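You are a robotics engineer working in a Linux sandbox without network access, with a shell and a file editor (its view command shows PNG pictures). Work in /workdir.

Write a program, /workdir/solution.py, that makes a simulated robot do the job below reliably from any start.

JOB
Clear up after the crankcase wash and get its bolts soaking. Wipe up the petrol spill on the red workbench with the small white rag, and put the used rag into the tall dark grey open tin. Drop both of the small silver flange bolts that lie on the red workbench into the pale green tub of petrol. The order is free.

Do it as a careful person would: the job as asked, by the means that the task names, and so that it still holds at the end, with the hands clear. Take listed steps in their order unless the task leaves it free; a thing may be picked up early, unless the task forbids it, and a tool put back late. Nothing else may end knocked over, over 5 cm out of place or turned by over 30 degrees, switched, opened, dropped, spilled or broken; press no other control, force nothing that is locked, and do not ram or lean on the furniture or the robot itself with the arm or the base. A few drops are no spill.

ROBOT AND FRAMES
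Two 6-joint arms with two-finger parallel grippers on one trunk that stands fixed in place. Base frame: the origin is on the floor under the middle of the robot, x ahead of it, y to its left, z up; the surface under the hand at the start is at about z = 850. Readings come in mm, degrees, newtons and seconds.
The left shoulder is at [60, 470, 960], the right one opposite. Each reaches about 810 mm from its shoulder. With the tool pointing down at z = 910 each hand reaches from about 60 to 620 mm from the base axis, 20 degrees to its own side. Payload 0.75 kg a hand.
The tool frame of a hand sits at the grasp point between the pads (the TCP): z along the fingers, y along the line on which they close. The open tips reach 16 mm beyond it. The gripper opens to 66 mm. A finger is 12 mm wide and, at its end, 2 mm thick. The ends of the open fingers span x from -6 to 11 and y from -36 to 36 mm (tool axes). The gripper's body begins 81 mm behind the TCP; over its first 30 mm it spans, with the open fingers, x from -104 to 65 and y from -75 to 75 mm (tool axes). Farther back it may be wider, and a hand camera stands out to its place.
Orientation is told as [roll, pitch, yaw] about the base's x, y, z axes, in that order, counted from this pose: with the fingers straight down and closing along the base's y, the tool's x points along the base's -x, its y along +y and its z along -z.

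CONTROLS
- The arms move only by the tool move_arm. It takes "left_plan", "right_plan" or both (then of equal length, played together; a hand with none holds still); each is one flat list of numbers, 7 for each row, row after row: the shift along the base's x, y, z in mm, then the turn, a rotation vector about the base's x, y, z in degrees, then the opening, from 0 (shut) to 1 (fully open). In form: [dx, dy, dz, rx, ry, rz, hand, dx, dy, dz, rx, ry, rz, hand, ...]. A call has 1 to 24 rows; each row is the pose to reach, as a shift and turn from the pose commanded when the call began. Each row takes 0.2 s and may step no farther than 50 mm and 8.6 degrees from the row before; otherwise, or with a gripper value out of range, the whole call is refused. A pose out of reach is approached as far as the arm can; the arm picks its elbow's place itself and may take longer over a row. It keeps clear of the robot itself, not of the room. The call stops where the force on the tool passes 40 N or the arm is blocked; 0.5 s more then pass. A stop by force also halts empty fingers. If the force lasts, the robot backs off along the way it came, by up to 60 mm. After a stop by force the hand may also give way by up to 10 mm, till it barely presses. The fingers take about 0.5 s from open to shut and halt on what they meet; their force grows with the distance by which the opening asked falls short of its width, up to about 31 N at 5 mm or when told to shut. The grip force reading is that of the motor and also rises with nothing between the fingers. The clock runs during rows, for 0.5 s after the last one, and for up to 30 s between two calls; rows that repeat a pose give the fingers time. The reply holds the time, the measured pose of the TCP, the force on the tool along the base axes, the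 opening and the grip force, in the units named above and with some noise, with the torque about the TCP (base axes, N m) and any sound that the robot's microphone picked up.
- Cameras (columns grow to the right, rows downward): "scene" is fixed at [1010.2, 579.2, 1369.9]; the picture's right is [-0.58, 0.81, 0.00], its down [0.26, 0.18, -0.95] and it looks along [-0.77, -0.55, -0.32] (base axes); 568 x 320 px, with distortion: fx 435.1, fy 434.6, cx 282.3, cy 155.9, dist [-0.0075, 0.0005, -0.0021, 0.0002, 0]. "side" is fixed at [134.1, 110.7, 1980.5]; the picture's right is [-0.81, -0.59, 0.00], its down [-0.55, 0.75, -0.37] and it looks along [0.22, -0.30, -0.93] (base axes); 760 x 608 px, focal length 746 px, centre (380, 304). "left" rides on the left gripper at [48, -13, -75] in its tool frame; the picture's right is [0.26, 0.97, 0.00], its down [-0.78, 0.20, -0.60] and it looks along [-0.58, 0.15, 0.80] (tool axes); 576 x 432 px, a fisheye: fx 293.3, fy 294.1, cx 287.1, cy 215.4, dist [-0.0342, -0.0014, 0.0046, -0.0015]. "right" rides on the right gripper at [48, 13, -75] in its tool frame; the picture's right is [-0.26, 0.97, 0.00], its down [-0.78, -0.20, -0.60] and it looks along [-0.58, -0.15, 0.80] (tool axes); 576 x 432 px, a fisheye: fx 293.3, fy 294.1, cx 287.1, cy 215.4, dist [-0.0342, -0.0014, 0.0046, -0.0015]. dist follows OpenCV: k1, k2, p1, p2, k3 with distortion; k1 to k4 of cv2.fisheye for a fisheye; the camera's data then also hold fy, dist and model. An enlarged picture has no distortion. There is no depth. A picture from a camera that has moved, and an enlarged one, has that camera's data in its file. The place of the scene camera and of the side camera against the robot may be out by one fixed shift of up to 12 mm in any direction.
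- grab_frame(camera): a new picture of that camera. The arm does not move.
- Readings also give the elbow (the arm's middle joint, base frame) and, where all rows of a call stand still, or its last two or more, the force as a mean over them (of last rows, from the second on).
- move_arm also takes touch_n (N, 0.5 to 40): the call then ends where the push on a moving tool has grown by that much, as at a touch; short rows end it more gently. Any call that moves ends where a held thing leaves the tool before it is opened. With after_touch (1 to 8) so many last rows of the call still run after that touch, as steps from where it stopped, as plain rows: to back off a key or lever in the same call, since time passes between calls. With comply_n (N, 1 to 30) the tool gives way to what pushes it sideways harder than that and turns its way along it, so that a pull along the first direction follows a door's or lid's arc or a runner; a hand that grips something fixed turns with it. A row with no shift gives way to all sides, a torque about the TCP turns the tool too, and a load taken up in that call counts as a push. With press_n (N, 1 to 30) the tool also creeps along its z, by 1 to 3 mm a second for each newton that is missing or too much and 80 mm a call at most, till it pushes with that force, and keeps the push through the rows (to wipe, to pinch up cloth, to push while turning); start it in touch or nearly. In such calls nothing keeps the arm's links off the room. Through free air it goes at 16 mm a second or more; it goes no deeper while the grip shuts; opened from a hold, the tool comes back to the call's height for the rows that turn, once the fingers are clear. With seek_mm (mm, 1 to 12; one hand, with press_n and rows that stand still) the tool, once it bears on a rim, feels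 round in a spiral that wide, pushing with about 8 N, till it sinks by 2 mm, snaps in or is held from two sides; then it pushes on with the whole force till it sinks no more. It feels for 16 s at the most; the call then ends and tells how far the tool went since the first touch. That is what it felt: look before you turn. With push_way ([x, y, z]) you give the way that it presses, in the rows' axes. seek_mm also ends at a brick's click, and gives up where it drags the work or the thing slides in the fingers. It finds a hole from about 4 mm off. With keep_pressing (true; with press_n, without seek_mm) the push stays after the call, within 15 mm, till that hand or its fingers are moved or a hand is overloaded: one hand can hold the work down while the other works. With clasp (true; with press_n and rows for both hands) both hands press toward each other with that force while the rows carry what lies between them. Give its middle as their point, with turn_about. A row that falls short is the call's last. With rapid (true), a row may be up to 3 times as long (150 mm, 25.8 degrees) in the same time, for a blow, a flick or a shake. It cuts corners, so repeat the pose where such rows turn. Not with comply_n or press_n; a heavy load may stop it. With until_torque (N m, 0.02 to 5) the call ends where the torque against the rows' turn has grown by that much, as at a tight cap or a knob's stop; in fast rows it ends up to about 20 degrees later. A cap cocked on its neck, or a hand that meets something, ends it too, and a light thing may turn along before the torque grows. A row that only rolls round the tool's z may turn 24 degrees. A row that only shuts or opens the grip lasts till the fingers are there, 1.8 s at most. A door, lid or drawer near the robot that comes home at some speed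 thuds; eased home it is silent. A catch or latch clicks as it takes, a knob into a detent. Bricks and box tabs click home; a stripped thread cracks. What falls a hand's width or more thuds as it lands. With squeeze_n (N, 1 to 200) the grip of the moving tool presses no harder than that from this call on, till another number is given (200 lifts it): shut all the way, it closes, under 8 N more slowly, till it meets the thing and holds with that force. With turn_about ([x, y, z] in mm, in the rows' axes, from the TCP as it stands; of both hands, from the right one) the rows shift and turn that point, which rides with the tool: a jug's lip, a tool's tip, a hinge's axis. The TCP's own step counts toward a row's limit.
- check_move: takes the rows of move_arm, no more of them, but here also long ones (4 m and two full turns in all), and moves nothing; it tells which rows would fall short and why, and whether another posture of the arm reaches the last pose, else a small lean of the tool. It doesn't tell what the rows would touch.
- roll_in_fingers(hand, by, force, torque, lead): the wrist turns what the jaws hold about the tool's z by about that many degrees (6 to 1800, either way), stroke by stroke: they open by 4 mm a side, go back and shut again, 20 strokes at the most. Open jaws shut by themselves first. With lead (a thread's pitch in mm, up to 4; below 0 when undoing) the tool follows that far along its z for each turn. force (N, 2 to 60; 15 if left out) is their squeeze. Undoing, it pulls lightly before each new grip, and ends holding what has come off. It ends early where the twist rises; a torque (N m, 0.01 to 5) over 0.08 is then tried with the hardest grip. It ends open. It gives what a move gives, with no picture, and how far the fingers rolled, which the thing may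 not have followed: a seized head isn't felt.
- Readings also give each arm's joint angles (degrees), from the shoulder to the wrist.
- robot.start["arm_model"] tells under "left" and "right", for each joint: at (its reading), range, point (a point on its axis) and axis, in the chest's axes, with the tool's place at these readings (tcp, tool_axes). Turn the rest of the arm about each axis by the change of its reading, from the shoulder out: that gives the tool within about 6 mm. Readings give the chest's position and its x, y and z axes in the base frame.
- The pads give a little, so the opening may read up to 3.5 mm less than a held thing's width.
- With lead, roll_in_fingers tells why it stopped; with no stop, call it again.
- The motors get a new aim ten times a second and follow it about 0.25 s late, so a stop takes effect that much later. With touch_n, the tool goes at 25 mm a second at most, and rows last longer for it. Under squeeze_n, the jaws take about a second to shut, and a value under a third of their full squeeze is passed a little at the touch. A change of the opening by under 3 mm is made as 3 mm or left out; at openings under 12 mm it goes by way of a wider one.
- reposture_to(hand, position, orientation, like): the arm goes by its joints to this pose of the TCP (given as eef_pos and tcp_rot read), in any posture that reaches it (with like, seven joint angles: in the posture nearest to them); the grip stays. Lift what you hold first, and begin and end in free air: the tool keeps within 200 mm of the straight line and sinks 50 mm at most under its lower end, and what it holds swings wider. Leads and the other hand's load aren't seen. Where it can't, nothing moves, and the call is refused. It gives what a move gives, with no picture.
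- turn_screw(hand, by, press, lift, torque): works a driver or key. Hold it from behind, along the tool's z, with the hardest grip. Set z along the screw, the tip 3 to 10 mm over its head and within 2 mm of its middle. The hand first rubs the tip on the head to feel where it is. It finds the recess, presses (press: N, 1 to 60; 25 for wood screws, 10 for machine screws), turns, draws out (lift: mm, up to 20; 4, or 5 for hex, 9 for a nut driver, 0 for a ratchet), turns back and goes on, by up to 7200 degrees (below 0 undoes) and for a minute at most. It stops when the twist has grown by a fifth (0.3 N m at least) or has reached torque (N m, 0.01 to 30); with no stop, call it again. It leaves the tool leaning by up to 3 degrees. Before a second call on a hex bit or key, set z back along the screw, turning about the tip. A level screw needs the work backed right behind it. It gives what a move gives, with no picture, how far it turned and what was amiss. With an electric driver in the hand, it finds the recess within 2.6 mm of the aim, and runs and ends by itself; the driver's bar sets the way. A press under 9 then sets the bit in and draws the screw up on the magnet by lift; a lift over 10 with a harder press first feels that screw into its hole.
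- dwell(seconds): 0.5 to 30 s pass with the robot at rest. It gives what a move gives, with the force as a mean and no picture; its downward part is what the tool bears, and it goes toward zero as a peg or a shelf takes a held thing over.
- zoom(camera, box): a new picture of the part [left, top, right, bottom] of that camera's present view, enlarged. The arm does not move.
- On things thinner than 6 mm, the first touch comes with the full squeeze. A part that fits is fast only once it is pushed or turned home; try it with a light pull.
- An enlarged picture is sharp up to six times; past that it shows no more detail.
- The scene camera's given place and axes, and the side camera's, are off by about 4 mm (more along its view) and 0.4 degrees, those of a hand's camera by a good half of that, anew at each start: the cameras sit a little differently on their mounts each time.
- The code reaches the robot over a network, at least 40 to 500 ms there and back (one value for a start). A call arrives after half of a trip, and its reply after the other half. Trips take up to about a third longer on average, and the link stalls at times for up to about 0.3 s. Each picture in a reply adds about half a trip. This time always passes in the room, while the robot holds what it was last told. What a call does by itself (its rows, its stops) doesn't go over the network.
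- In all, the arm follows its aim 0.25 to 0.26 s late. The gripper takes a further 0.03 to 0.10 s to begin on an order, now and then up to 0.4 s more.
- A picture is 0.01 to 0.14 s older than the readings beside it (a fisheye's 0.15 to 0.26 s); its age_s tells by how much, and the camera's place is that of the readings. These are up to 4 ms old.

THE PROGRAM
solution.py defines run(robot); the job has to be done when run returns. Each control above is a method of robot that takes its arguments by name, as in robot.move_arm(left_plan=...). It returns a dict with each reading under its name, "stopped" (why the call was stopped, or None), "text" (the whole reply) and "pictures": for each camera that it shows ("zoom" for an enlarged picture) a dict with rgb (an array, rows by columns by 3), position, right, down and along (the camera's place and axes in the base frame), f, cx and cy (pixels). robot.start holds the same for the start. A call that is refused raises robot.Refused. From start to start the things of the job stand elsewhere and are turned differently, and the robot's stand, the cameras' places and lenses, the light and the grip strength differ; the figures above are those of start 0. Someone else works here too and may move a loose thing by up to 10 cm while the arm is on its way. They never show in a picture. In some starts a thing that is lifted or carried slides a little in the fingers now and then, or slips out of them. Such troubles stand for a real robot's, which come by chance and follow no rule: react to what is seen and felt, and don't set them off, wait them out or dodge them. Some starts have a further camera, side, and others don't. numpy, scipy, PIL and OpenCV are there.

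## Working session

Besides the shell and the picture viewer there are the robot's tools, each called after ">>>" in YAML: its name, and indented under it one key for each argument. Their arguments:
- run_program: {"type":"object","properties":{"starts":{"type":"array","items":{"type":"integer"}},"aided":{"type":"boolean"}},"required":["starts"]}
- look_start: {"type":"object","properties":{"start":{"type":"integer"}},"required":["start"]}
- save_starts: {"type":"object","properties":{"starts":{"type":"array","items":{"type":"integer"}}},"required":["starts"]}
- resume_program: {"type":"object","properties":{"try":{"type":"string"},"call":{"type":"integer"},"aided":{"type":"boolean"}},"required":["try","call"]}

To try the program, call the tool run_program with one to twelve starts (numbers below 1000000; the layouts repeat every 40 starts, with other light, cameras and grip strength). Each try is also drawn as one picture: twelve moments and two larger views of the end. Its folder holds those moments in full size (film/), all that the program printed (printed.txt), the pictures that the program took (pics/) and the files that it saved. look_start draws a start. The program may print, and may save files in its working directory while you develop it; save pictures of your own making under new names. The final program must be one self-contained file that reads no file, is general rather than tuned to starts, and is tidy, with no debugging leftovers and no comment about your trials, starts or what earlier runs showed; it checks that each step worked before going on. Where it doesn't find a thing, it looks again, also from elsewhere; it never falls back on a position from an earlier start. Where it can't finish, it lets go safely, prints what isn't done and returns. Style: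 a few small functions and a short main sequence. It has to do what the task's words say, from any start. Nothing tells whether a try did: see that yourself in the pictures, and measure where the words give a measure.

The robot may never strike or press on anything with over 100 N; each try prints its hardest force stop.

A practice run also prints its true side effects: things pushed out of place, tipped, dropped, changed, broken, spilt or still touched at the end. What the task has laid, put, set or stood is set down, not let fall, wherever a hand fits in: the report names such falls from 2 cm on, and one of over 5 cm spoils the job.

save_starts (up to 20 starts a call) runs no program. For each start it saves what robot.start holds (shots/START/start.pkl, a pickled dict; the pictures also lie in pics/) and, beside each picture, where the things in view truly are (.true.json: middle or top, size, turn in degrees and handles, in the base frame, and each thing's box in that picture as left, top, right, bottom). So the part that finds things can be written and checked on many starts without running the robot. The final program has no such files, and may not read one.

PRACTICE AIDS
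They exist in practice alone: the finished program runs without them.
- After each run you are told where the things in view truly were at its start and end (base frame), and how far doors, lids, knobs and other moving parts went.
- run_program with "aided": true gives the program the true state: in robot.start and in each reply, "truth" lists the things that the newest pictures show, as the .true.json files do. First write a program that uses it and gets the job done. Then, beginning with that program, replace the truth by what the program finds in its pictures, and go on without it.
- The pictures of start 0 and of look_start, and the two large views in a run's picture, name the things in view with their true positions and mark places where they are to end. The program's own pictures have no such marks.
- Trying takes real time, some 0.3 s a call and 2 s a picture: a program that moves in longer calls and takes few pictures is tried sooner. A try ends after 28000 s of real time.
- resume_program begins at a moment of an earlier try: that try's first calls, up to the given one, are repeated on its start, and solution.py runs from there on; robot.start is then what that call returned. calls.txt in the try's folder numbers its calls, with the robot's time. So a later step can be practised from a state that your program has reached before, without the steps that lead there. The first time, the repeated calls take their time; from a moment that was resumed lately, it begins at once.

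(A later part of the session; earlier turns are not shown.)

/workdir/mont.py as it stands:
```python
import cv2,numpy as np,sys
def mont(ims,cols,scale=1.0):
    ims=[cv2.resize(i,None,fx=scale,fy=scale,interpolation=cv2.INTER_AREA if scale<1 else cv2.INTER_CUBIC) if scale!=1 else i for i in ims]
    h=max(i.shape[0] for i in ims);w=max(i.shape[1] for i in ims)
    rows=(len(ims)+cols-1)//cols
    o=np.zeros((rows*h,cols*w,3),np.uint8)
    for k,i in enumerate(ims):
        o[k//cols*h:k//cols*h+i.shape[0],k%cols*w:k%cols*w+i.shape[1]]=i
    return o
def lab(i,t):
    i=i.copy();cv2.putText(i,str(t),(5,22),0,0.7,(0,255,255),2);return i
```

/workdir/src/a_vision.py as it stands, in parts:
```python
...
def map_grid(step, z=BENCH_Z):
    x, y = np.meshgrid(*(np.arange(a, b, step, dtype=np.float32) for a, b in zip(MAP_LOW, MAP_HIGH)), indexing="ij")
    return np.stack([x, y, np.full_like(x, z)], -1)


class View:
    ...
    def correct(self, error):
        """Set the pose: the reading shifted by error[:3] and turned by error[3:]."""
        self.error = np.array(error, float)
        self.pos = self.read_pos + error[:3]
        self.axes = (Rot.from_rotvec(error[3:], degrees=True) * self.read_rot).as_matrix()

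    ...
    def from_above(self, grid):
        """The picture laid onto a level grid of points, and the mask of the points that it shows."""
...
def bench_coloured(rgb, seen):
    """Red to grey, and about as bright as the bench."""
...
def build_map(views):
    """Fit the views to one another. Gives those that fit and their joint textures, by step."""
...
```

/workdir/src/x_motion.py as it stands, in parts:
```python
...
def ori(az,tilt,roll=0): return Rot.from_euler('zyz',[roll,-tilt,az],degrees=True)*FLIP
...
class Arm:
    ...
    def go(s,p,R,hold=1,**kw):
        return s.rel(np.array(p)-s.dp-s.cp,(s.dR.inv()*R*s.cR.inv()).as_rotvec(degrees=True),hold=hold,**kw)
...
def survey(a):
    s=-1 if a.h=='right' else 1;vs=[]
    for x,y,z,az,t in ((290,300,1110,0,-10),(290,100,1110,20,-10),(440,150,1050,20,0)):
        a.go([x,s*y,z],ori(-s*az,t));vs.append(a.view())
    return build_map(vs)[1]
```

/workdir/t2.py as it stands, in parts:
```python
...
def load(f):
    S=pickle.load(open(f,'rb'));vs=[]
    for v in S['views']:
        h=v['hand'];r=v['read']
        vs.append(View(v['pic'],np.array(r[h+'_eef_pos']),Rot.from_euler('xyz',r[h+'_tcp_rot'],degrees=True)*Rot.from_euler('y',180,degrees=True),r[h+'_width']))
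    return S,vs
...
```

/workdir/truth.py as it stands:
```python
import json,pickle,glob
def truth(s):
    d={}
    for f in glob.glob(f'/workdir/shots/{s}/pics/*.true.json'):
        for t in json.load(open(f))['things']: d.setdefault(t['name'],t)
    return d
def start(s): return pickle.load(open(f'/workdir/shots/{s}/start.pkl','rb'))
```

View /workdir/v/a.jpg

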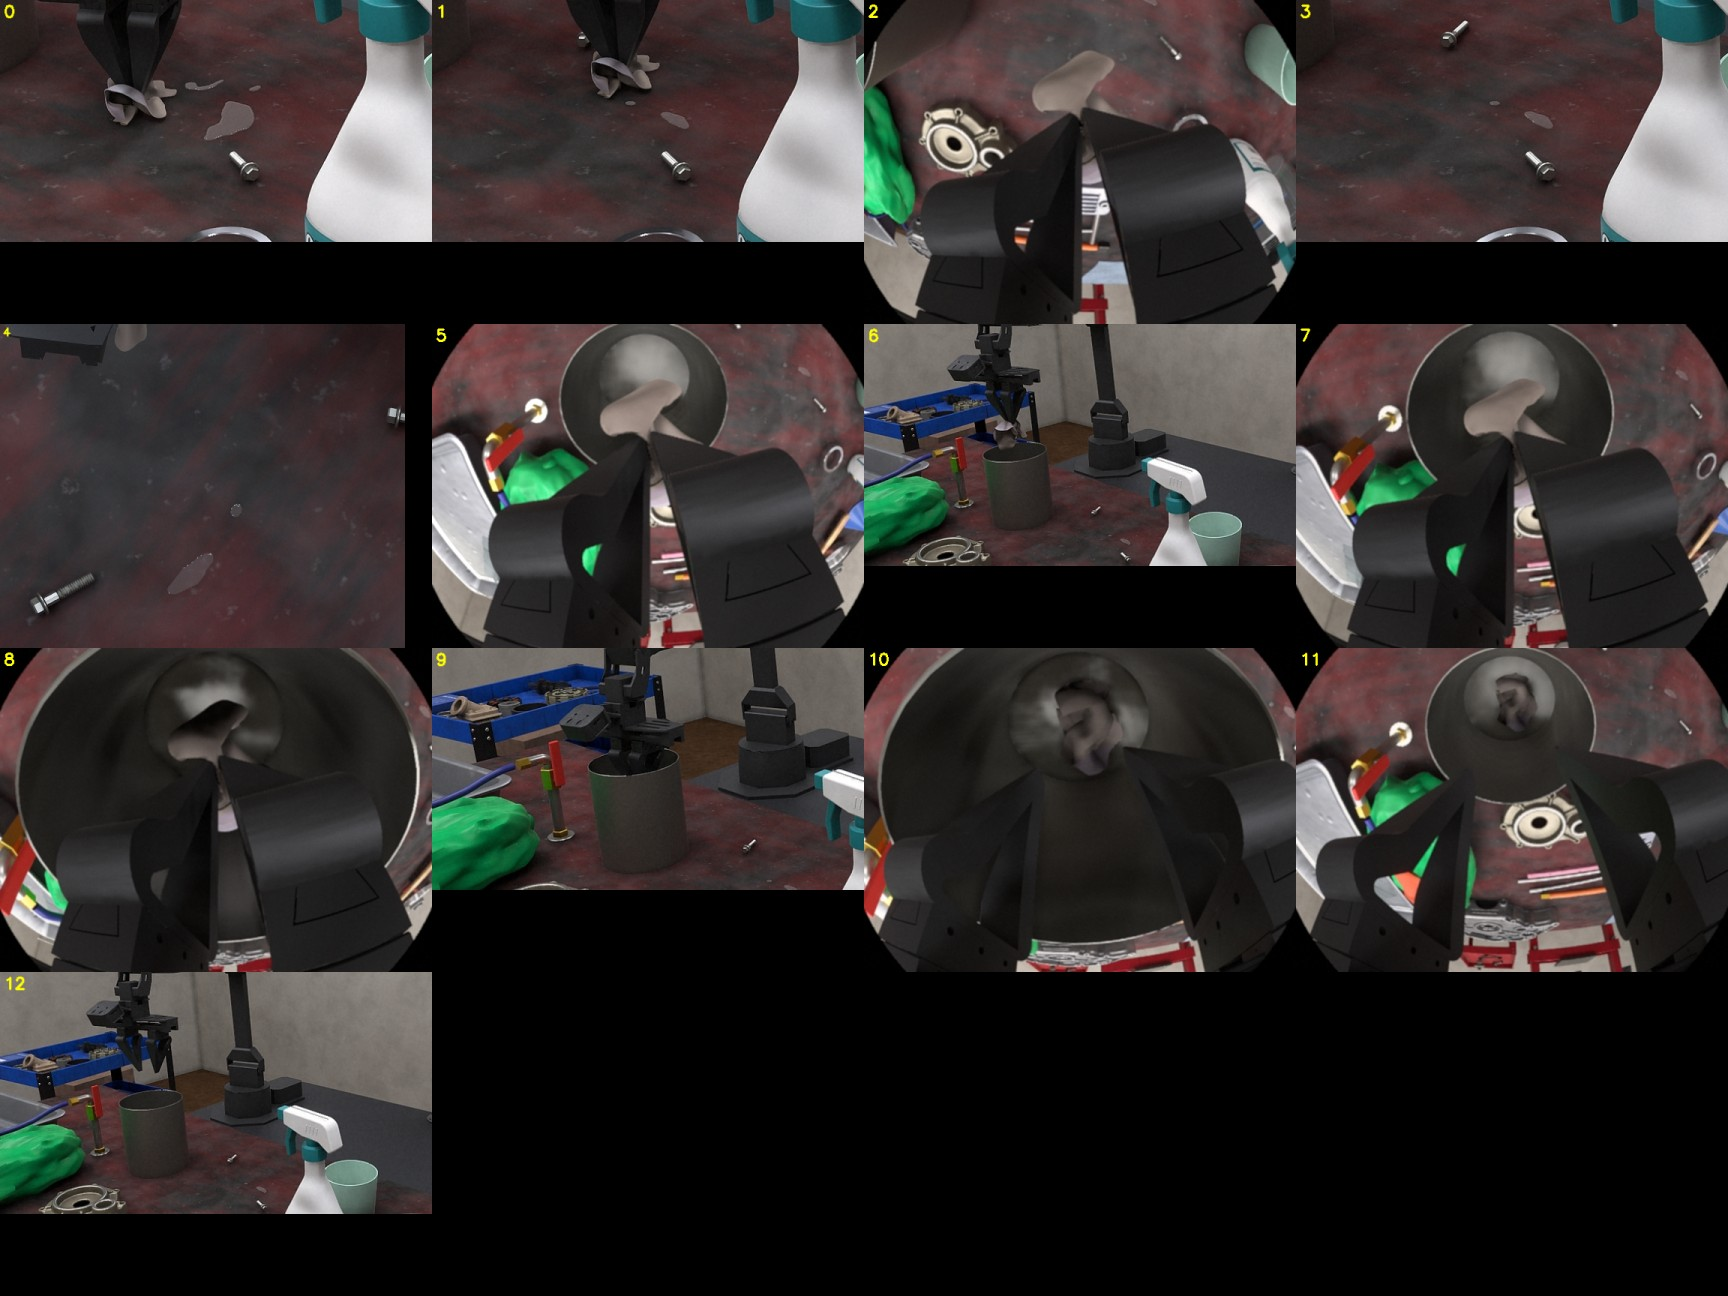

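```bash
cd /workdir; cat src/a_vision.py src/x_motion.py > solution.py; cat >> solution.py <<'E'
def run(robot):
    out=[]
    for h,s in (('right',-1),('left',1)):
        a=Arm(robot,h)
        for x,y,z,az,t in ((350,470,1120,75,-12),(370,310,1110,75,-12),(350,140,1090,75,-8),(390,160,1090,15,0)):
            a.go([x,s*y,z],ori(-s*az,t),hold=1)
            o=robot.grab_frame(camera=h)
            out.append(dict(hand=h,pic=o['pictures'][h],read={k:v for k,v in a.o.items() if k.startswith(h)},truth=o.get('truth')))
        a.go([300,s*470,1160],ori(0,0))
    pickle.dump(dict(views=out,start=robot.start),open('survey.pkl','wb'))
E
```

```text
(no output)
```

>>> run_program:
  starts: [41,43,45,47,48,51,54,59]
  aided: true

```text
start 41: the program ran to its end; ended at 28 s after 18 calls; force stops 0; side effects: none; picture: runs/008_start41/film.png
truly, at the start (base frame, mm): white rag middle [640.0, -169.0, 850.0], its own corners [[701.0, -212.0, 851.0], [677.0, -132.0, 850.0], [598.0, -135.0, 850.0], [580.0, -190.0, 850.0]], 100% lying open; waste petrol tin middle [418.0, -453.0, 925.0], turned -172.0 degrees; short flange bolt middle [275.0, -12.0, 857.0], turned 127.0 degrees; pale green tub middle [425.0, 51.0, 893.0], turned 155.0 degrees; medium flange bolt middle [267.0, -67.0, 856.0], turned -150.0 degrees; lid middle [570.0, 420.0, 1065.0], turned 90.0 degrees; motor oil bottle middle [570.0, 420.0, 961.0], turned 90.0 degrees; air valve middle [512.0, -551.0, 976.0], turned to 0.0 degrees (shut 0.0, open 90.0); measuring jug middle [580.0, 260.0, 922.0], turned -70.0 degrees
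truly, at the end (base frame, mm): white rag middle [640.0, -169.0, 850.0], its own corners [[701.0, -212.0, 851.0], [677.0, -132.0, 850.0], [598.0, -135.0, 850.0], [580.0, -190.0, 850.0]], 100% lying open; waste petrol tin middle [418.0, -453.0, 925.0], turned -172.0 degrees; short flange bolt middle [275.0, -12.0, 857.0], turned 127.0 degrees; pale green tub middle [425.0, 51.0, 893.0], turned 155.0 degrees; medium flange bolt middle [267.0, -67.0, 856.0], turned -150.0 degrees; lid middle [570.0, 420.0, 1065.0], turned 90.0 degrees; air valve middle [512.0, -551.0, 976.0], turned to 0.0 degrees (shut 0.0, open 90.0); motor oil bottle middle [570.0, 420.0, 961.0], turned 90.0 degrees; measuring jug middle [580.0, 260.0, 922.0], turned -70.0 degrees
truly, parts that move: air valve turns from 0 (shut) to 90 (open) degrees: 0 at the start, 0 to 0 on the way, 0 at the end; degreaser spray trigger turns from 0 (shut) to 20 (open) degrees: -0 at the start, -0 to -0 on the way, -0 at the end

start 43: the program ran to its end; ended at 25 s after 18 calls; force stops 0; side effects: none; picture: runs/008_start43/film.png
truly, at the start (base frame, mm): white rag middle [640.0, 181.0, 850.0], its own corners [[701.0, 137.0, 851.0], [677.0, 218.0, 850.0], [598.0, 215.0, 850.0], [579.0, 159.0, 850.0]], 100% lying open; waste petrol tin middle [414.0, -110.0, 925.0], turned 135.0 degrees; short flange bolt middle [405.0, 274.0, 857.0], turned 121.0 degrees; pale green tub middle [412.0, 372.0, 893.0], turned -125.0 degrees; medium flange bolt middle [376.0, 82.0, 856.0], turned 71.0 degrees; degreaser spray trigger middle [570.0, 423.0, 1075.0], turned to -0.0 degrees (shut 0.0, open 20.0); air valve middle [512.0, -201.0, 976.0], turned to 0.0 degrees (shut 0.0,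 open 90.0); chrome collar middle [560.0, 320.0, 860.0], turned 90.0 degrees; degreaser spray middle [570.0, 460.0, 985.0], turned 90.0 degrees
truly, at the end (base frame, mm): white rag middle [640.0, 181.0, 850.0], its own corners [[701.0, 137.0, 851.0], [677.0, 218.0, 850.0], [598.0, 215.0, 850.0], [579.0, 159.0, 850.0]], 100% lying open; waste petrol tin middle [414.0, -110.0, 925.0], turned 135.0 degrees; short flange bolt middle [405.0, 274.0, 857.0], turned 121.0 degrees; pale green tub middle [412.0, 372.0, 893.0], turned -125.0 degrees; medium flange bolt middle [376.0, 82.0, 856.0], turned 71.0 degrees; degreaser spray trigger middle [570.0, 423.0, 1075.0], turned to -0.0 degrees (shut 0.0, open 20.0); degreaser spray middle [570.0, 460.0, 985.0], turned 90.0 degrees; air valve middle [512.0, -201.0, 976.0], turned to 0.0 degrees (shut 0.0, open 90.0); measuring jug middle [580.0, 610.0, 922.0], turned -70.0 degrees; chrome collar middle [560.0, 320.0, 860.0], turned 90.0 degrees
truly, parts that move: degreaser spray trigger turns from 0 (shut) to 20 (open) degrees: -0 at the start, -0 to -0 on the way, -0 at the end; air valve turns from 0 (shut) to 90 (open) degrees: 0 at the start, 0 to 0 on the way, 0 at the end

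start 45: the program ran to its end; ended at 24 s after 18 calls; force stops 0; side effects: none; picture: runs/008_start45/film.png
truly, at the start (base frame, mm): white rag middle [640.0, 181.0, 850.0], its own corners [[701.0, 137.0, 851.0], [677.0, 218.0, 850.0], [598.0, 215.0, 850.0], [579.0, 159.0, 850.0]], 100% lying open; waste petrol tin middle [338.0, -29.0, 925.0], turned 159.0 degrees; short flange bolt middle [468.0, 247.0, 857.0], turned -14.0 degrees; pale green tub middle [398.0, 404.0, 893.0], turned 80.0 degrees; medium flange bolt middle [298.0, 206.0, 856.0], turned -175.0 degrees; degreaser spray trigger middle [570.0, 423.0, 1075.0], turned to -0.0 degrees (shut 0.0, open 20.0); air valve middle [512.0, -201.0, 976.0], turned to 0.0 degrees (shut 0.0, open 90.0); degreaser spray middle [570.0, 460.0, 985.0], turned 90.0 degrees; chrome collar middle [560.0, 320.0, 860.0], turned 90.0 degrees
truly, at the end (base frame, mm): white rag middle [640.0, 181.0, 850.0], its own corners [[701.0, 137.0, 851.0], [677.0, 218.0, 850.0], [598.0, 215.0, 850.0], [579.0, 159.0, 850.0]], 100% lying open; waste petrol tin middle [338.0, -29.0, 925.0], turned 159.0 degrees; short flange bolt middle [468.0, 247.0, 857.0], turned -14.0 degrees; pale green tub middle [398.0, 404.0, 893.0], turned 80.0 degrees; medium flange bolt middle [298.0, 206.0, 856.0], turned -175.0 degrees; degreaser spray trigger middle [570.0, 423.0, 1075.0], turned to -0.0 degrees (shut 0.0, open 20.0); degreaser spray middle [570.0, 460.0, 985.0], turned 90.0 degrees; air valve middle [512.0, -201.0, 976.0], turned to 0.0 degrees (shut 0.0, open 90.0); measuring jug middle [580.0, 610.0, 922.0], turned -70.0 degrees; lid middle [570.0, 770.0, 1065.0], turned 90.0 degrees; chrome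 collar middle [560.0, 320.0, 860.0], turned 90.0 degrees
truly, parts that move: degreaser spray trigger turns from 0 (shut) to 20 (open) degrees: -0 at the start, -0 to -0 on the way, -0 at the end; air valve turns from 0 (shut) to 90 (open) degrees: 0 at the start, 0 to 0 on the way, 0 at the end

start 47: the program ran to its end; ended at 25 s after 18 calls; force stops 0; side effects: none; picture: runs/008_start47/film.png
truly, at the start (base frame, mm): white rag middle [640.0, -119.0, 850.0], its own corners [[701.0, -163.0, 851.0], [677.0, -82.0, 850.0], [598.0, -85.0, 850.0], [579.0, -141.0, 850.0]], 100% lying open; waste petrol tin middle [470.0, -290.0, 925.0], turned -89.0 degrees; short flange bolt middle [251.0, 17.0, 857.0], turned 111.0 degrees; pale green tub middle [402.0, 60.0, 893.0], turned 53.0 degrees; medium flange bolt middle [288.0, -206.0, 856.0], turned -86.0 degrees; lid middle [570.0, 470.0, 1065.0], turned 90.0 degrees; motor oil bottle middle [570.0, 470.0, 961.0], turned 90.0 degrees; air valve middle [512.0, -501.0, 976.0], turned to 0.0 degrees (shut 0.0, open 90.0); measuring jug middle [580.0, 310.0, 922.0], turned -70.0 degrees
truly, at the end (base frame, mm): white rag middle [640.0, -119.0, 850.0], its own corners [[701.0, -163.0, 851.0], [677.0, -82.0, 850.0], [598.0, -85.0, 850.0], [579.0, -141.0, 850.0]], 100% lying open; waste petrol tin middle [470.0, -290.0, 925.0], turned -89.0 degrees; short flange bolt middle [251.0, 17.0, 857.0], turned 111.0 degrees; pale green tub middle [402.0, 60.0, 893.0], turned 53.0 degrees; medium flange bolt middle [288.0, -206.0, 856.0], turned -86.0 degrees; lid middle [570.0, 470.0, 1065.0], turned 90.0 degrees; air valve middle [512.0, -501.0, 976.0], turned to 0.0 degrees (shut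 0.0, open 90.0); motor oil bottle middle [570.0, 470.0, 961.0], turned 90.0 degrees; measuring jug middle [580.0, 310.0, 922.0], turned -70.0 degrees; degreaser spray trigger middle [570.0, 123.0, 1075.0], turned to -0.0 degrees (shut 0.0, open 20.0)
truly, parts that move: air valve turns from 0 (shut) to 90 (open) degrees: 0 at the start, 0 to 0 on the way, 0 at the end; degreaser spray trigger turns from 0 (shut) to 20 (open) degrees: -0 at the start, -0 to -0 on the way, -0 at the end

start 48: the program ran to its end; ended at 25 s after 18 calls; force stops 0; side effects: none; picture: runs/008_start48/film.png
truly, at the start (base frame, mm): white rag middle [640.0, 181.0, 850.0], its own corners [[701.0, 137.0, 851.0], [677.0, 218.0, 850.0], [598.0, 215.0, 850.0], [579.0, 159.0, 850.0]], 100% lying open; waste petrol tin middle [422.0, -91.0, 925.0], turned 37.0 degrees; short flange bolt middle [316.0, 388.0, 857.0], turned -10.0 degrees; pale green tub middle [445.0, 286.0, 893.0], turned -119.0 degrees; medium flange bolt middle [270.0, 93.0, 856.0], turned -45.0 degrees; degreaser spray trigger middle [570.0, 423.0, 1075.0], turned to -0.0 degrees (shut 0.0, open 20.0); air valve middle [512.0, -201.0, 976.0], turned to 0.0 degrees (shut 0.0, open 90.0); degreaser spray middle [570.0, 460.0, 985.0], turned 90.0 degrees; chrome collar middle [560.0, 320.0, 860.0], turned 90.0 degrees
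truly, at the end (base frame, mm): white rag middle [640.0, 181.0, 850.0], its own corners [[701.0, 137.0, 851.0], [677.0, 218.0, 850.0], [598.0, 215.0, 850.0], [579.0, 159.0, 850.0]], 100% lying open; waste petrol tin middle [422.0, -91.0, 925.0], turned 37.0 degrees; short flange bolt middle [316.0, 388.0, 857.0], turned -10.0 degrees; pale green tub middle [445.0, 286.0, 893.0], turned -119.0 degrees; medium flange bolt middle [270.0, 93.0, 856.0], turned -45.0 degrees; degreaser spray trigger middle [570.0, 423.0, 1075.0], turned to -0.0 degrees (shut 0.0, open 20.0); degreaser spray middle [570.0, 460.0, 985.0], turned 90.0 degrees; air valve middle [512.0, -201.0, 976.0], turned to 0.0 degrees (shut 0.0, open 90.0); measuring jug middle [580.0, 610.0, 922.0], turned -70.0 degrees; chrome collar middle [560.0, 320.0, 860.0], turned 90.0 degrees
truly, parts that move: degreaser spray trigger turns from 0 (shut) to 20 (open) degrees: -0 at the start, -0 to -0 on the way, -0 at the end; air valve turns from 0 (shut) to 90 (open) degrees: 0 at the start, 0 to 0 on the way, 0 at the end

start 51: the program ran to its end; ended at 27 s after 18 calls; force stops 0; side effects: none; picture: runs/008_start51/film.png
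truly, at the start (base frame, mm): white rag middle [640.0, -69.0, 850.0], its own corners [[701.0, -113.0, 851.0], [677.0, -32.0, 850.0], [598.0, -35.0, 850.0], [579.0, -91.0, 850.0]], 100% lying open; waste petrol tin middle [409.0, -308.0, 925.0], turned 145.0 degrees; short flange bolt middle [307.0, -92.0, 857.0], turned -153.0 degrees; pale green tub middle [334.0, 167.0, 893.0], turned 72.0 degrees; medium flange bolt middle [290.0, 56.0, 856.0], turned -68.0 degrees; lid middle [570.0, 520.0, 1065.0], turned 90.0 degrees; motor oil bottle middle [570.0, 520.0, 961.0], turned 90.0 degrees; measuring jug middle [580.0, 360.0, 922.0], turned -70.0 degrees; air valve middle [512.0, -451.0, 976.0], turned to 0.0 degrees (shut 0.0, open 90.0); degreaser spray trigger middle [570.0, 173.0, 1075.0], turned to -0.0 degrees (shut 0.0, open 20.0); degreaser spray middle [570.0, 210.0, 985.0], turned 90.0 degrees
truly, at the end (base frame, mm): white rag middle [640.0, -69.0, 850.0], its own corners [[701.0, -113.0, 851.0], [677.0, -32.0, 850.0], [598.0, -35.0, 850.0], [579.0, -91.0, 850.0]], 100% lying open; waste petrol tin middle [409.0, -308.0, 925.0], turned 145.0 degrees; short flange bolt middle [307.0, -92.0, 857.0], turned -153.0 degrees; pale green tub middle [334.0, 167.0, 893.0], turned 72.0 degrees; medium flange bolt middle [290.0, 56.0, 856.0], turned -68.0 degrees; air valve middle [512.0, -451.0, 976.0], turned to 0.0 degrees (shut 0.0, open 90.0); lid middle [570.0, 520.0, 1065.0], turned 90.0 degrees; motor oil bottle middle [570.0, 520.0, 961.0], turned 90.0 degrees; measuring jug middle [580.0, 360.0, 922.0], turned -70.0 degrees; degreaser spray trigger middle [570.0, 173.0, 1075.0], turned to -0.0 degrees (shut 0.0, open 20.0); degreaser spray middle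 [570.0, 210.0, 985.0], turned 90.0 degrees
truly, parts that move: air valve turns from 0 (shut) to 90 (open) degrees: 0 at the start, 0 to 0 on the way, 0 at the end; degreaser spray trigger turns from 0 (shut) to 20 (open) degrees: -0 at the start, -0 to -0 on the way, -0 at the end

start 54: the program ran to its end; ended at 27 s after 18 calls; force stops 0; side effects: none; picture: runs/008_start54/film.png
truly, at the start (base frame, mm): white rag middle [640.0, 181.0, 850.0], its own corners [[701.0, 137.0, 851.0], [677.0, 218.0, 850.0], [598.0, 215.0, 850.0], [579.0, 159.0, 850.0]], 100% lying open; waste petrol tin middle [463.0, -5.0, 925.0], turned 100.0 degrees; short flange bolt middle [482.0, 231.0, 857.0], turned -54.0 degrees; pale green tub middle [369.0, 328.0, 893.0], turned -51.0 degrees; medium flange bolt middle [263.0, 169.0, 856.0], turned 29.0 degrees; degreaser spray trigger middle [570.0, 423.0, 1075.0], turned to -0.0 degrees (shut 0.0, open 20.0); air valve middle [512.0, -201.0, 976.0], turned to 0.0 degrees (shut 0.0, open 90.0); degreaser spray middle [570.0, 460.0, 985.0], turned 90.0 degrees; chrome collar middle [560.0, 320.0, 860.0], turned 90.0 degrees
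truly, at the end (base frame, mm): white rag middle [640.0, 181.0, 850.0], its own corners [[701.0, 137.0, 851.0], [677.0, 218.0, 850.0], [598.0, 215.0, 850.0], [579.0, 159.0, 850.0]], 100% lying open; waste petrol tin middle [463.0, -5.0, 925.0], turned 100.0 degrees; short flange bolt middle [482.0, 231.0, 857.0], turned -54.0 degrees; pale green tub middle [369.0, 328.0, 893.0], turned -51.0 degrees; medium flange bolt middle [263.0, 169.0, 856.0], turned 29.0 degrees; degreaser spray trigger middle [570.0, 423.0, 1075.0], turned to -0.0 degrees (shut 0.0, open 20.0); degreaser spray middle [570.0, 460.0, 985.0], turned 90.0 degrees; air valve middle [512.0, -201.0, 976.0], turned to 0.0 degrees (shut 0.0, open 90.0); measuring jug middle [580.0, 610.0, 922.0], turned -70.0 degrees; chrome collar middle [560.0, 320.0, 860.0], turned 90.0 degrees
truly, parts that move: degreaser spray trigger turns from 0 (shut) to 20 (open) degrees: -0 at the start, -0 to -0 on the way, -0 at the end; air valve turns from 0 (shut) to 90 (open) degrees: 0 at the start, 0 to 0 on the way, 0 at the end

start 59: the program ran to its end; ended at 24 s after 18 calls; force stops 0; side effects: none; picture: runs/008_start59/film.png
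truly, at the start (base frame, mm): white rag middle [590.0, -119.0, 850.0], its own corners [[651.0, -163.0, 851.0], [627.0, -82.0, 850.0], [548.0, -85.0, 850.0], [529.0, -141.0, 850.0]], 100% lying open; waste petrol tin middle [413.0, -365.0, 925.0], turned 92.0 degrees; short flange bolt middle [208.0, 33.0, 857.0], turned -148.0 degrees; pale green tub middle [316.0, 123.0, 893.0], turned -30.0 degrees; medium flange bolt middle [268.0, -236.0, 856.0], turned 42.0 degrees; lid middle [520.0, 470.0, 1065.0], turned 90.0 degrees; motor oil bottle middle [520.0, 470.0, 961.0], turned 90.0 degrees; air valve middle [462.0, -501.0, 976.0], turned to 0.0 degrees (shut 0.0, open 90.0); measuring jug middle [530.0, 310.0, 922.0], turned -70.0 degrees; degreaser spray trigger middle [520.0, 123.0, 1075.0], turned to -0.0 degrees (shut 0.0, open 20.0); degreaser spray middle [520.0, 160.0, 985.0], turned 90.0 degrees; magneto cover middle [615.0, -289.0, 870.0], turned 95.0 degrees
truly, at the end (base frame, mm): white rag middle [590.0, -119.0, 850.0], its own corners [[651.0, -163.0, 851.0], [627.0, -82.0, 850.0], [548.0, -85.0, 850.0], [529.0, -141.0, 850.0]], 100% lying open; waste petrol tin middle [413.0, -365.0, 925.0], turned 92.0 degrees; short flange bolt middle [208.0, 33.0, 857.0], turned -148.0 degrees; pale green tub middle [316.0, 123.0, 893.0], turned -30.0 degrees; medium flange bolt middle [268.0, -236.0, 856.0], turned 42.0 degrees; lid middle [520.0, 470.0, 1065.0], turned 90.0 degrees; air valve middle [462.0, -501.0, 976.0], turned to 0.0 degrees (shut 0.0, open 90.0); motor oil bottle middle [520.0, 470.0, 961.0], turned 90.0 degrees; measuring jug middle [530.0, 310.0, 922.0], turned -70.0 degrees; degreaser spray trigger middle [520.0, 123.0, 1075.0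], turned to -0.0 degrees (shut 0.0, open 20.0); degreaser spray middle [520.0, 160.0, 985.0], turned 90.0 degrees
truly, parts that move: air valve turns from 0 (shut) to 90 (open) degrees: 0 at the start, 0 to 0 on the way, 0 at the end; degreaser spray trigger turns from 0 (shut) to 20 (open) degrees: -0 at the start, -0 to -0 on the way, -0 at the end
```

```bash
cd /workdir; cat > t3.py <<'E'
from t2 import *
import glob,os,warnings
warnings.simplefilter('ignore')
STARTS=[41,43,45,47,48,51,54,59]
def cached(s):
    f=f'runs/008_start{s}/survey.pkl';S,vs=load(f)
    c=f'v/err{s}.pkl'
    if os.path.exists(c):
        E,J=pickle.load(open(c,'rb'))
        for v,e in zip(vs,E): v.correct(e)
    else:
        ok,J=build_map(vs);print(s,len(ok),np.abs([v.error for v in vs]).max(0).round(1));pickle.dump(([v.error for v in vs],J),open(c,'wb'))
    return S,vs,J
if __name__=='__main__':
    ims=[]
    for s in STARTS:
        S,vs,J=cached(s)
        st=[]
        for v in vs:
            rgb,seen=v.from_above(map_grid(1.5))
            b=bench_coloured(rgb,seen)
            lv=np.median(rgb[b],0)
            st.append(np.where(seen[...,None],rgb/lv[1]*85,np.nan))
        m=np.nan_to_num(np.nanmedian(st,0))
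        ims.append(lab(np.clip(m,0,255).astype(np.uint8)[:,:,::-1].copy(),s))
    cv2.imwrite('v/a.jpg',mont(ims,2),[1,92])
E
python3 t3.py
```

```text
41 8 [2.4 3.8 4.2 4.3 3.3 1.8]
43 8 [3.9 6.3 4.6 3.8 4.1 1.5]
45 8 [4.4 4.8 3.  2.4 1.3 3. ]
47 8 [3.3 3.8 4.5 3.1 2.8 4.6]
48 8 [1.4 4.5 3.7 1.4 2.  2.6]
51 8 [2.5 3.6 5.6 6.4 4.  1.5]
54 8 [2.7 3.  4.2 2.6 3.2 3.9]
59 8 [1.2 7.  3.4 2.9 1.9 2. ]
```

View /workdir/v/a.jpg

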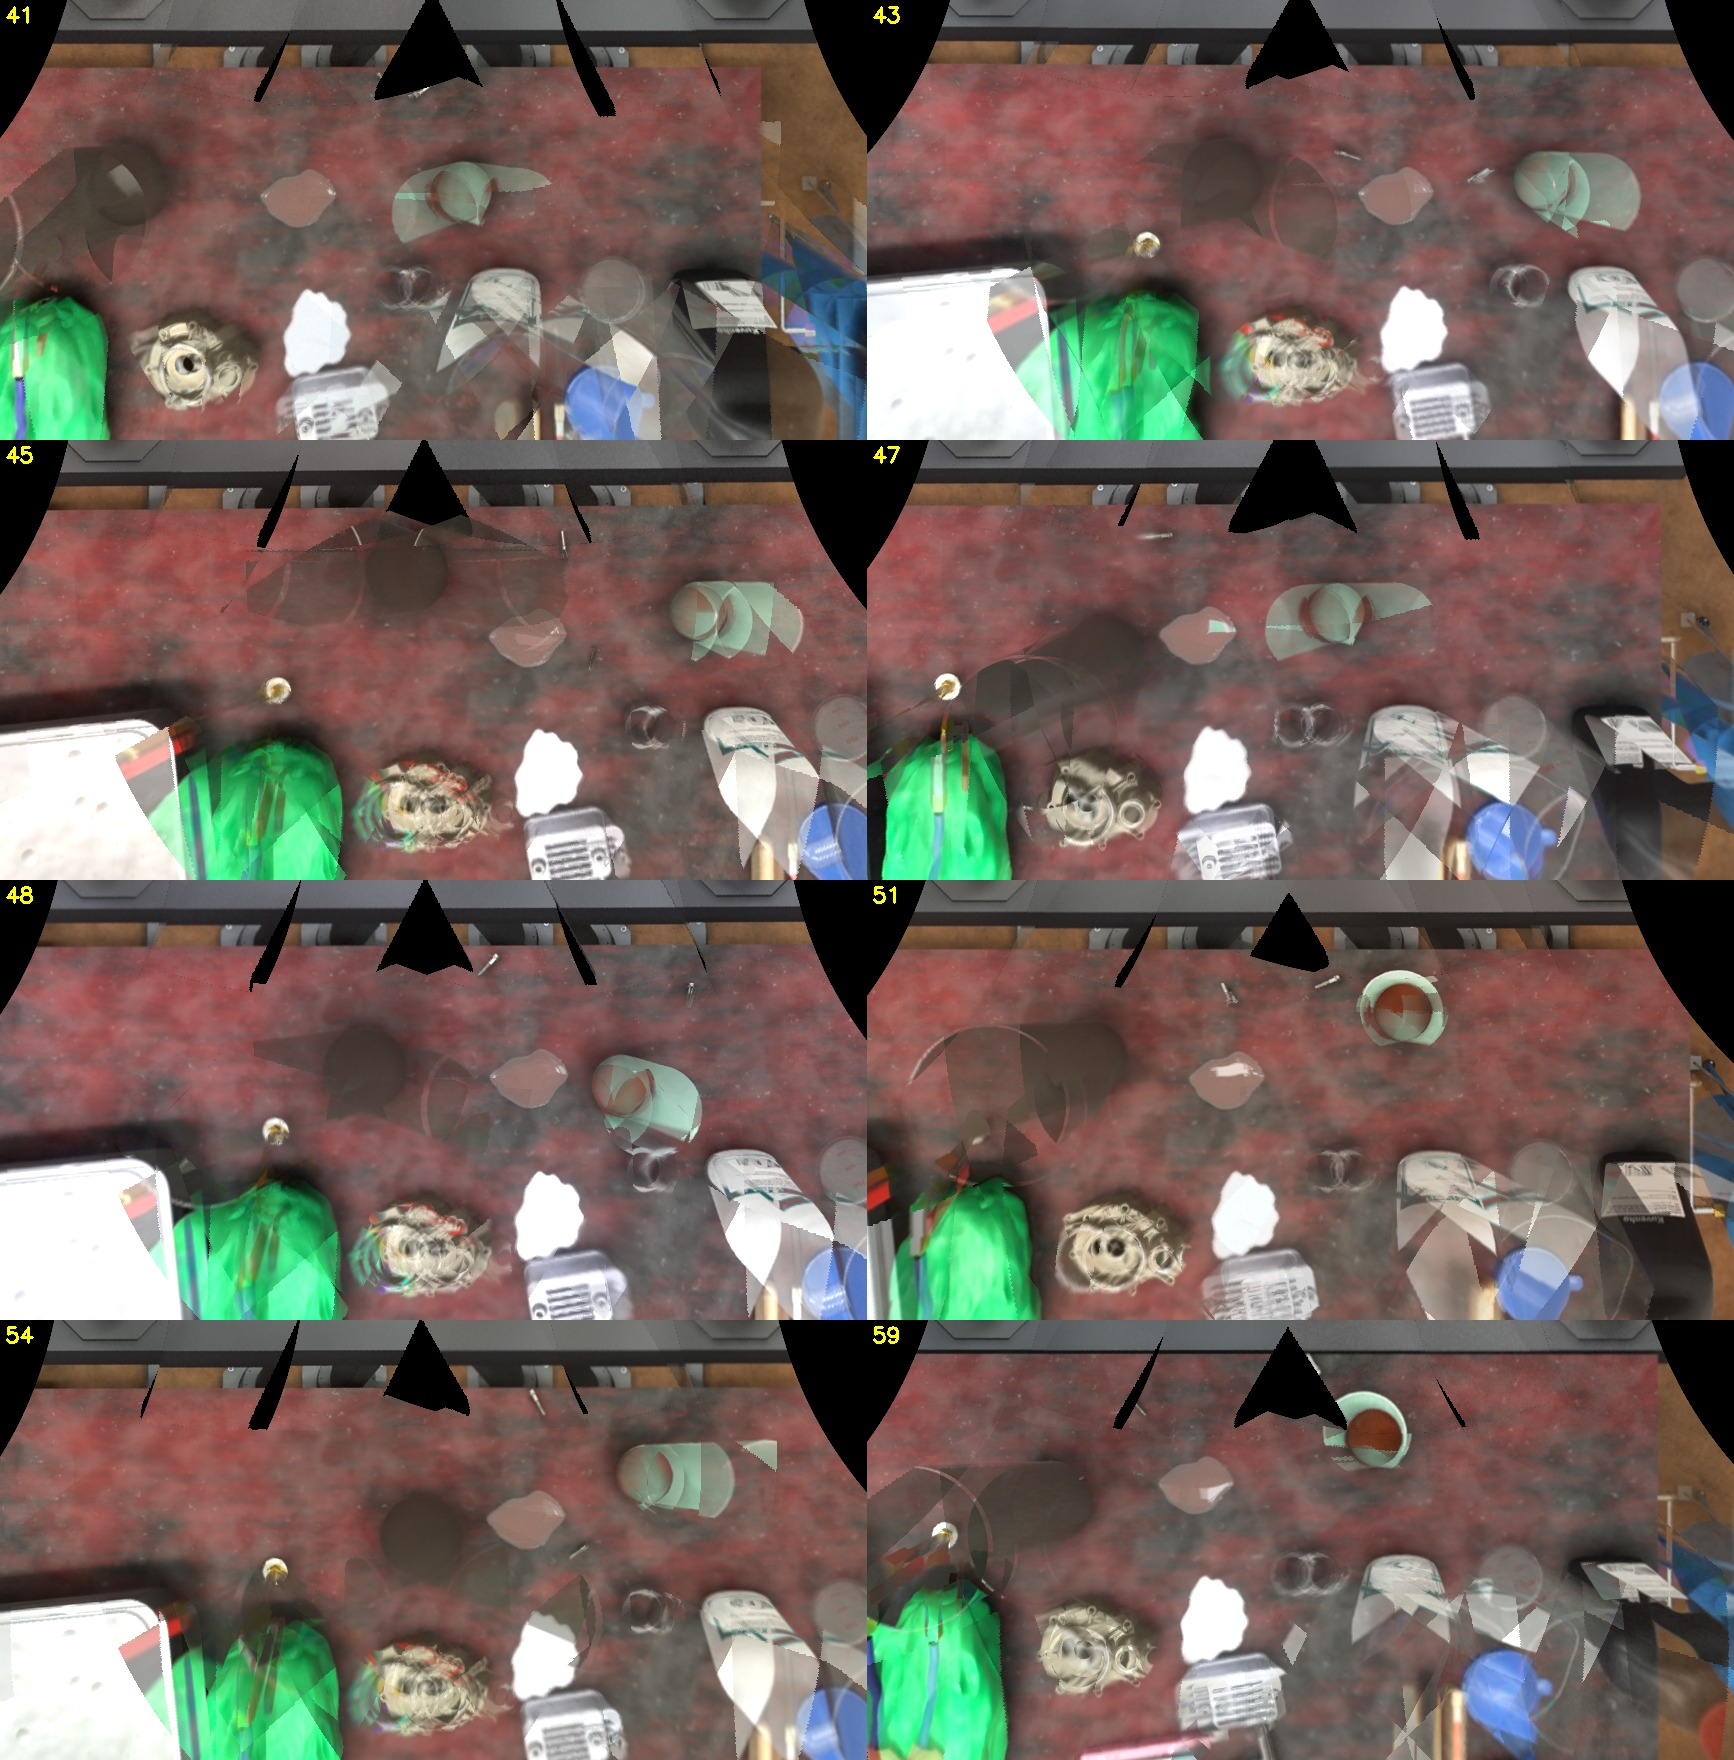

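```bash
cd /workdir; cat > t4.py <<'E'
from t3 import *
from truth import truth
rows=[]
for s in STARTS:
    S,vs,J=cached(s);T=truth(s%40);row=[]
    for n in ('short flange bolt','medium flange bolt'):
        c=np.array(T[n]['centre']);x,y=np.meshgrid(np.arange(-40,40,.66),np.arange(-40,40,.66),indexing='ij')
        g=np.stack([x+c[0],y+c[1],0*x+854],-1).astype(np.float32);k=[]
        for v in vs:
            rgb,seen=v.from_above(g)
            if seen[40:80,40:80].mean()>.5: k.append(rgb.astype(np.uint8)[:,:,::-1])
        k=(k+[np.zeros((122,122,3),np.uint8)]*6)[:6];row+=k
    rows+=row
cv2.imwrite('v/a.jpg',mont(rows,12),[1,92])
E
python3 t4.py
```

```text
(no output)
```

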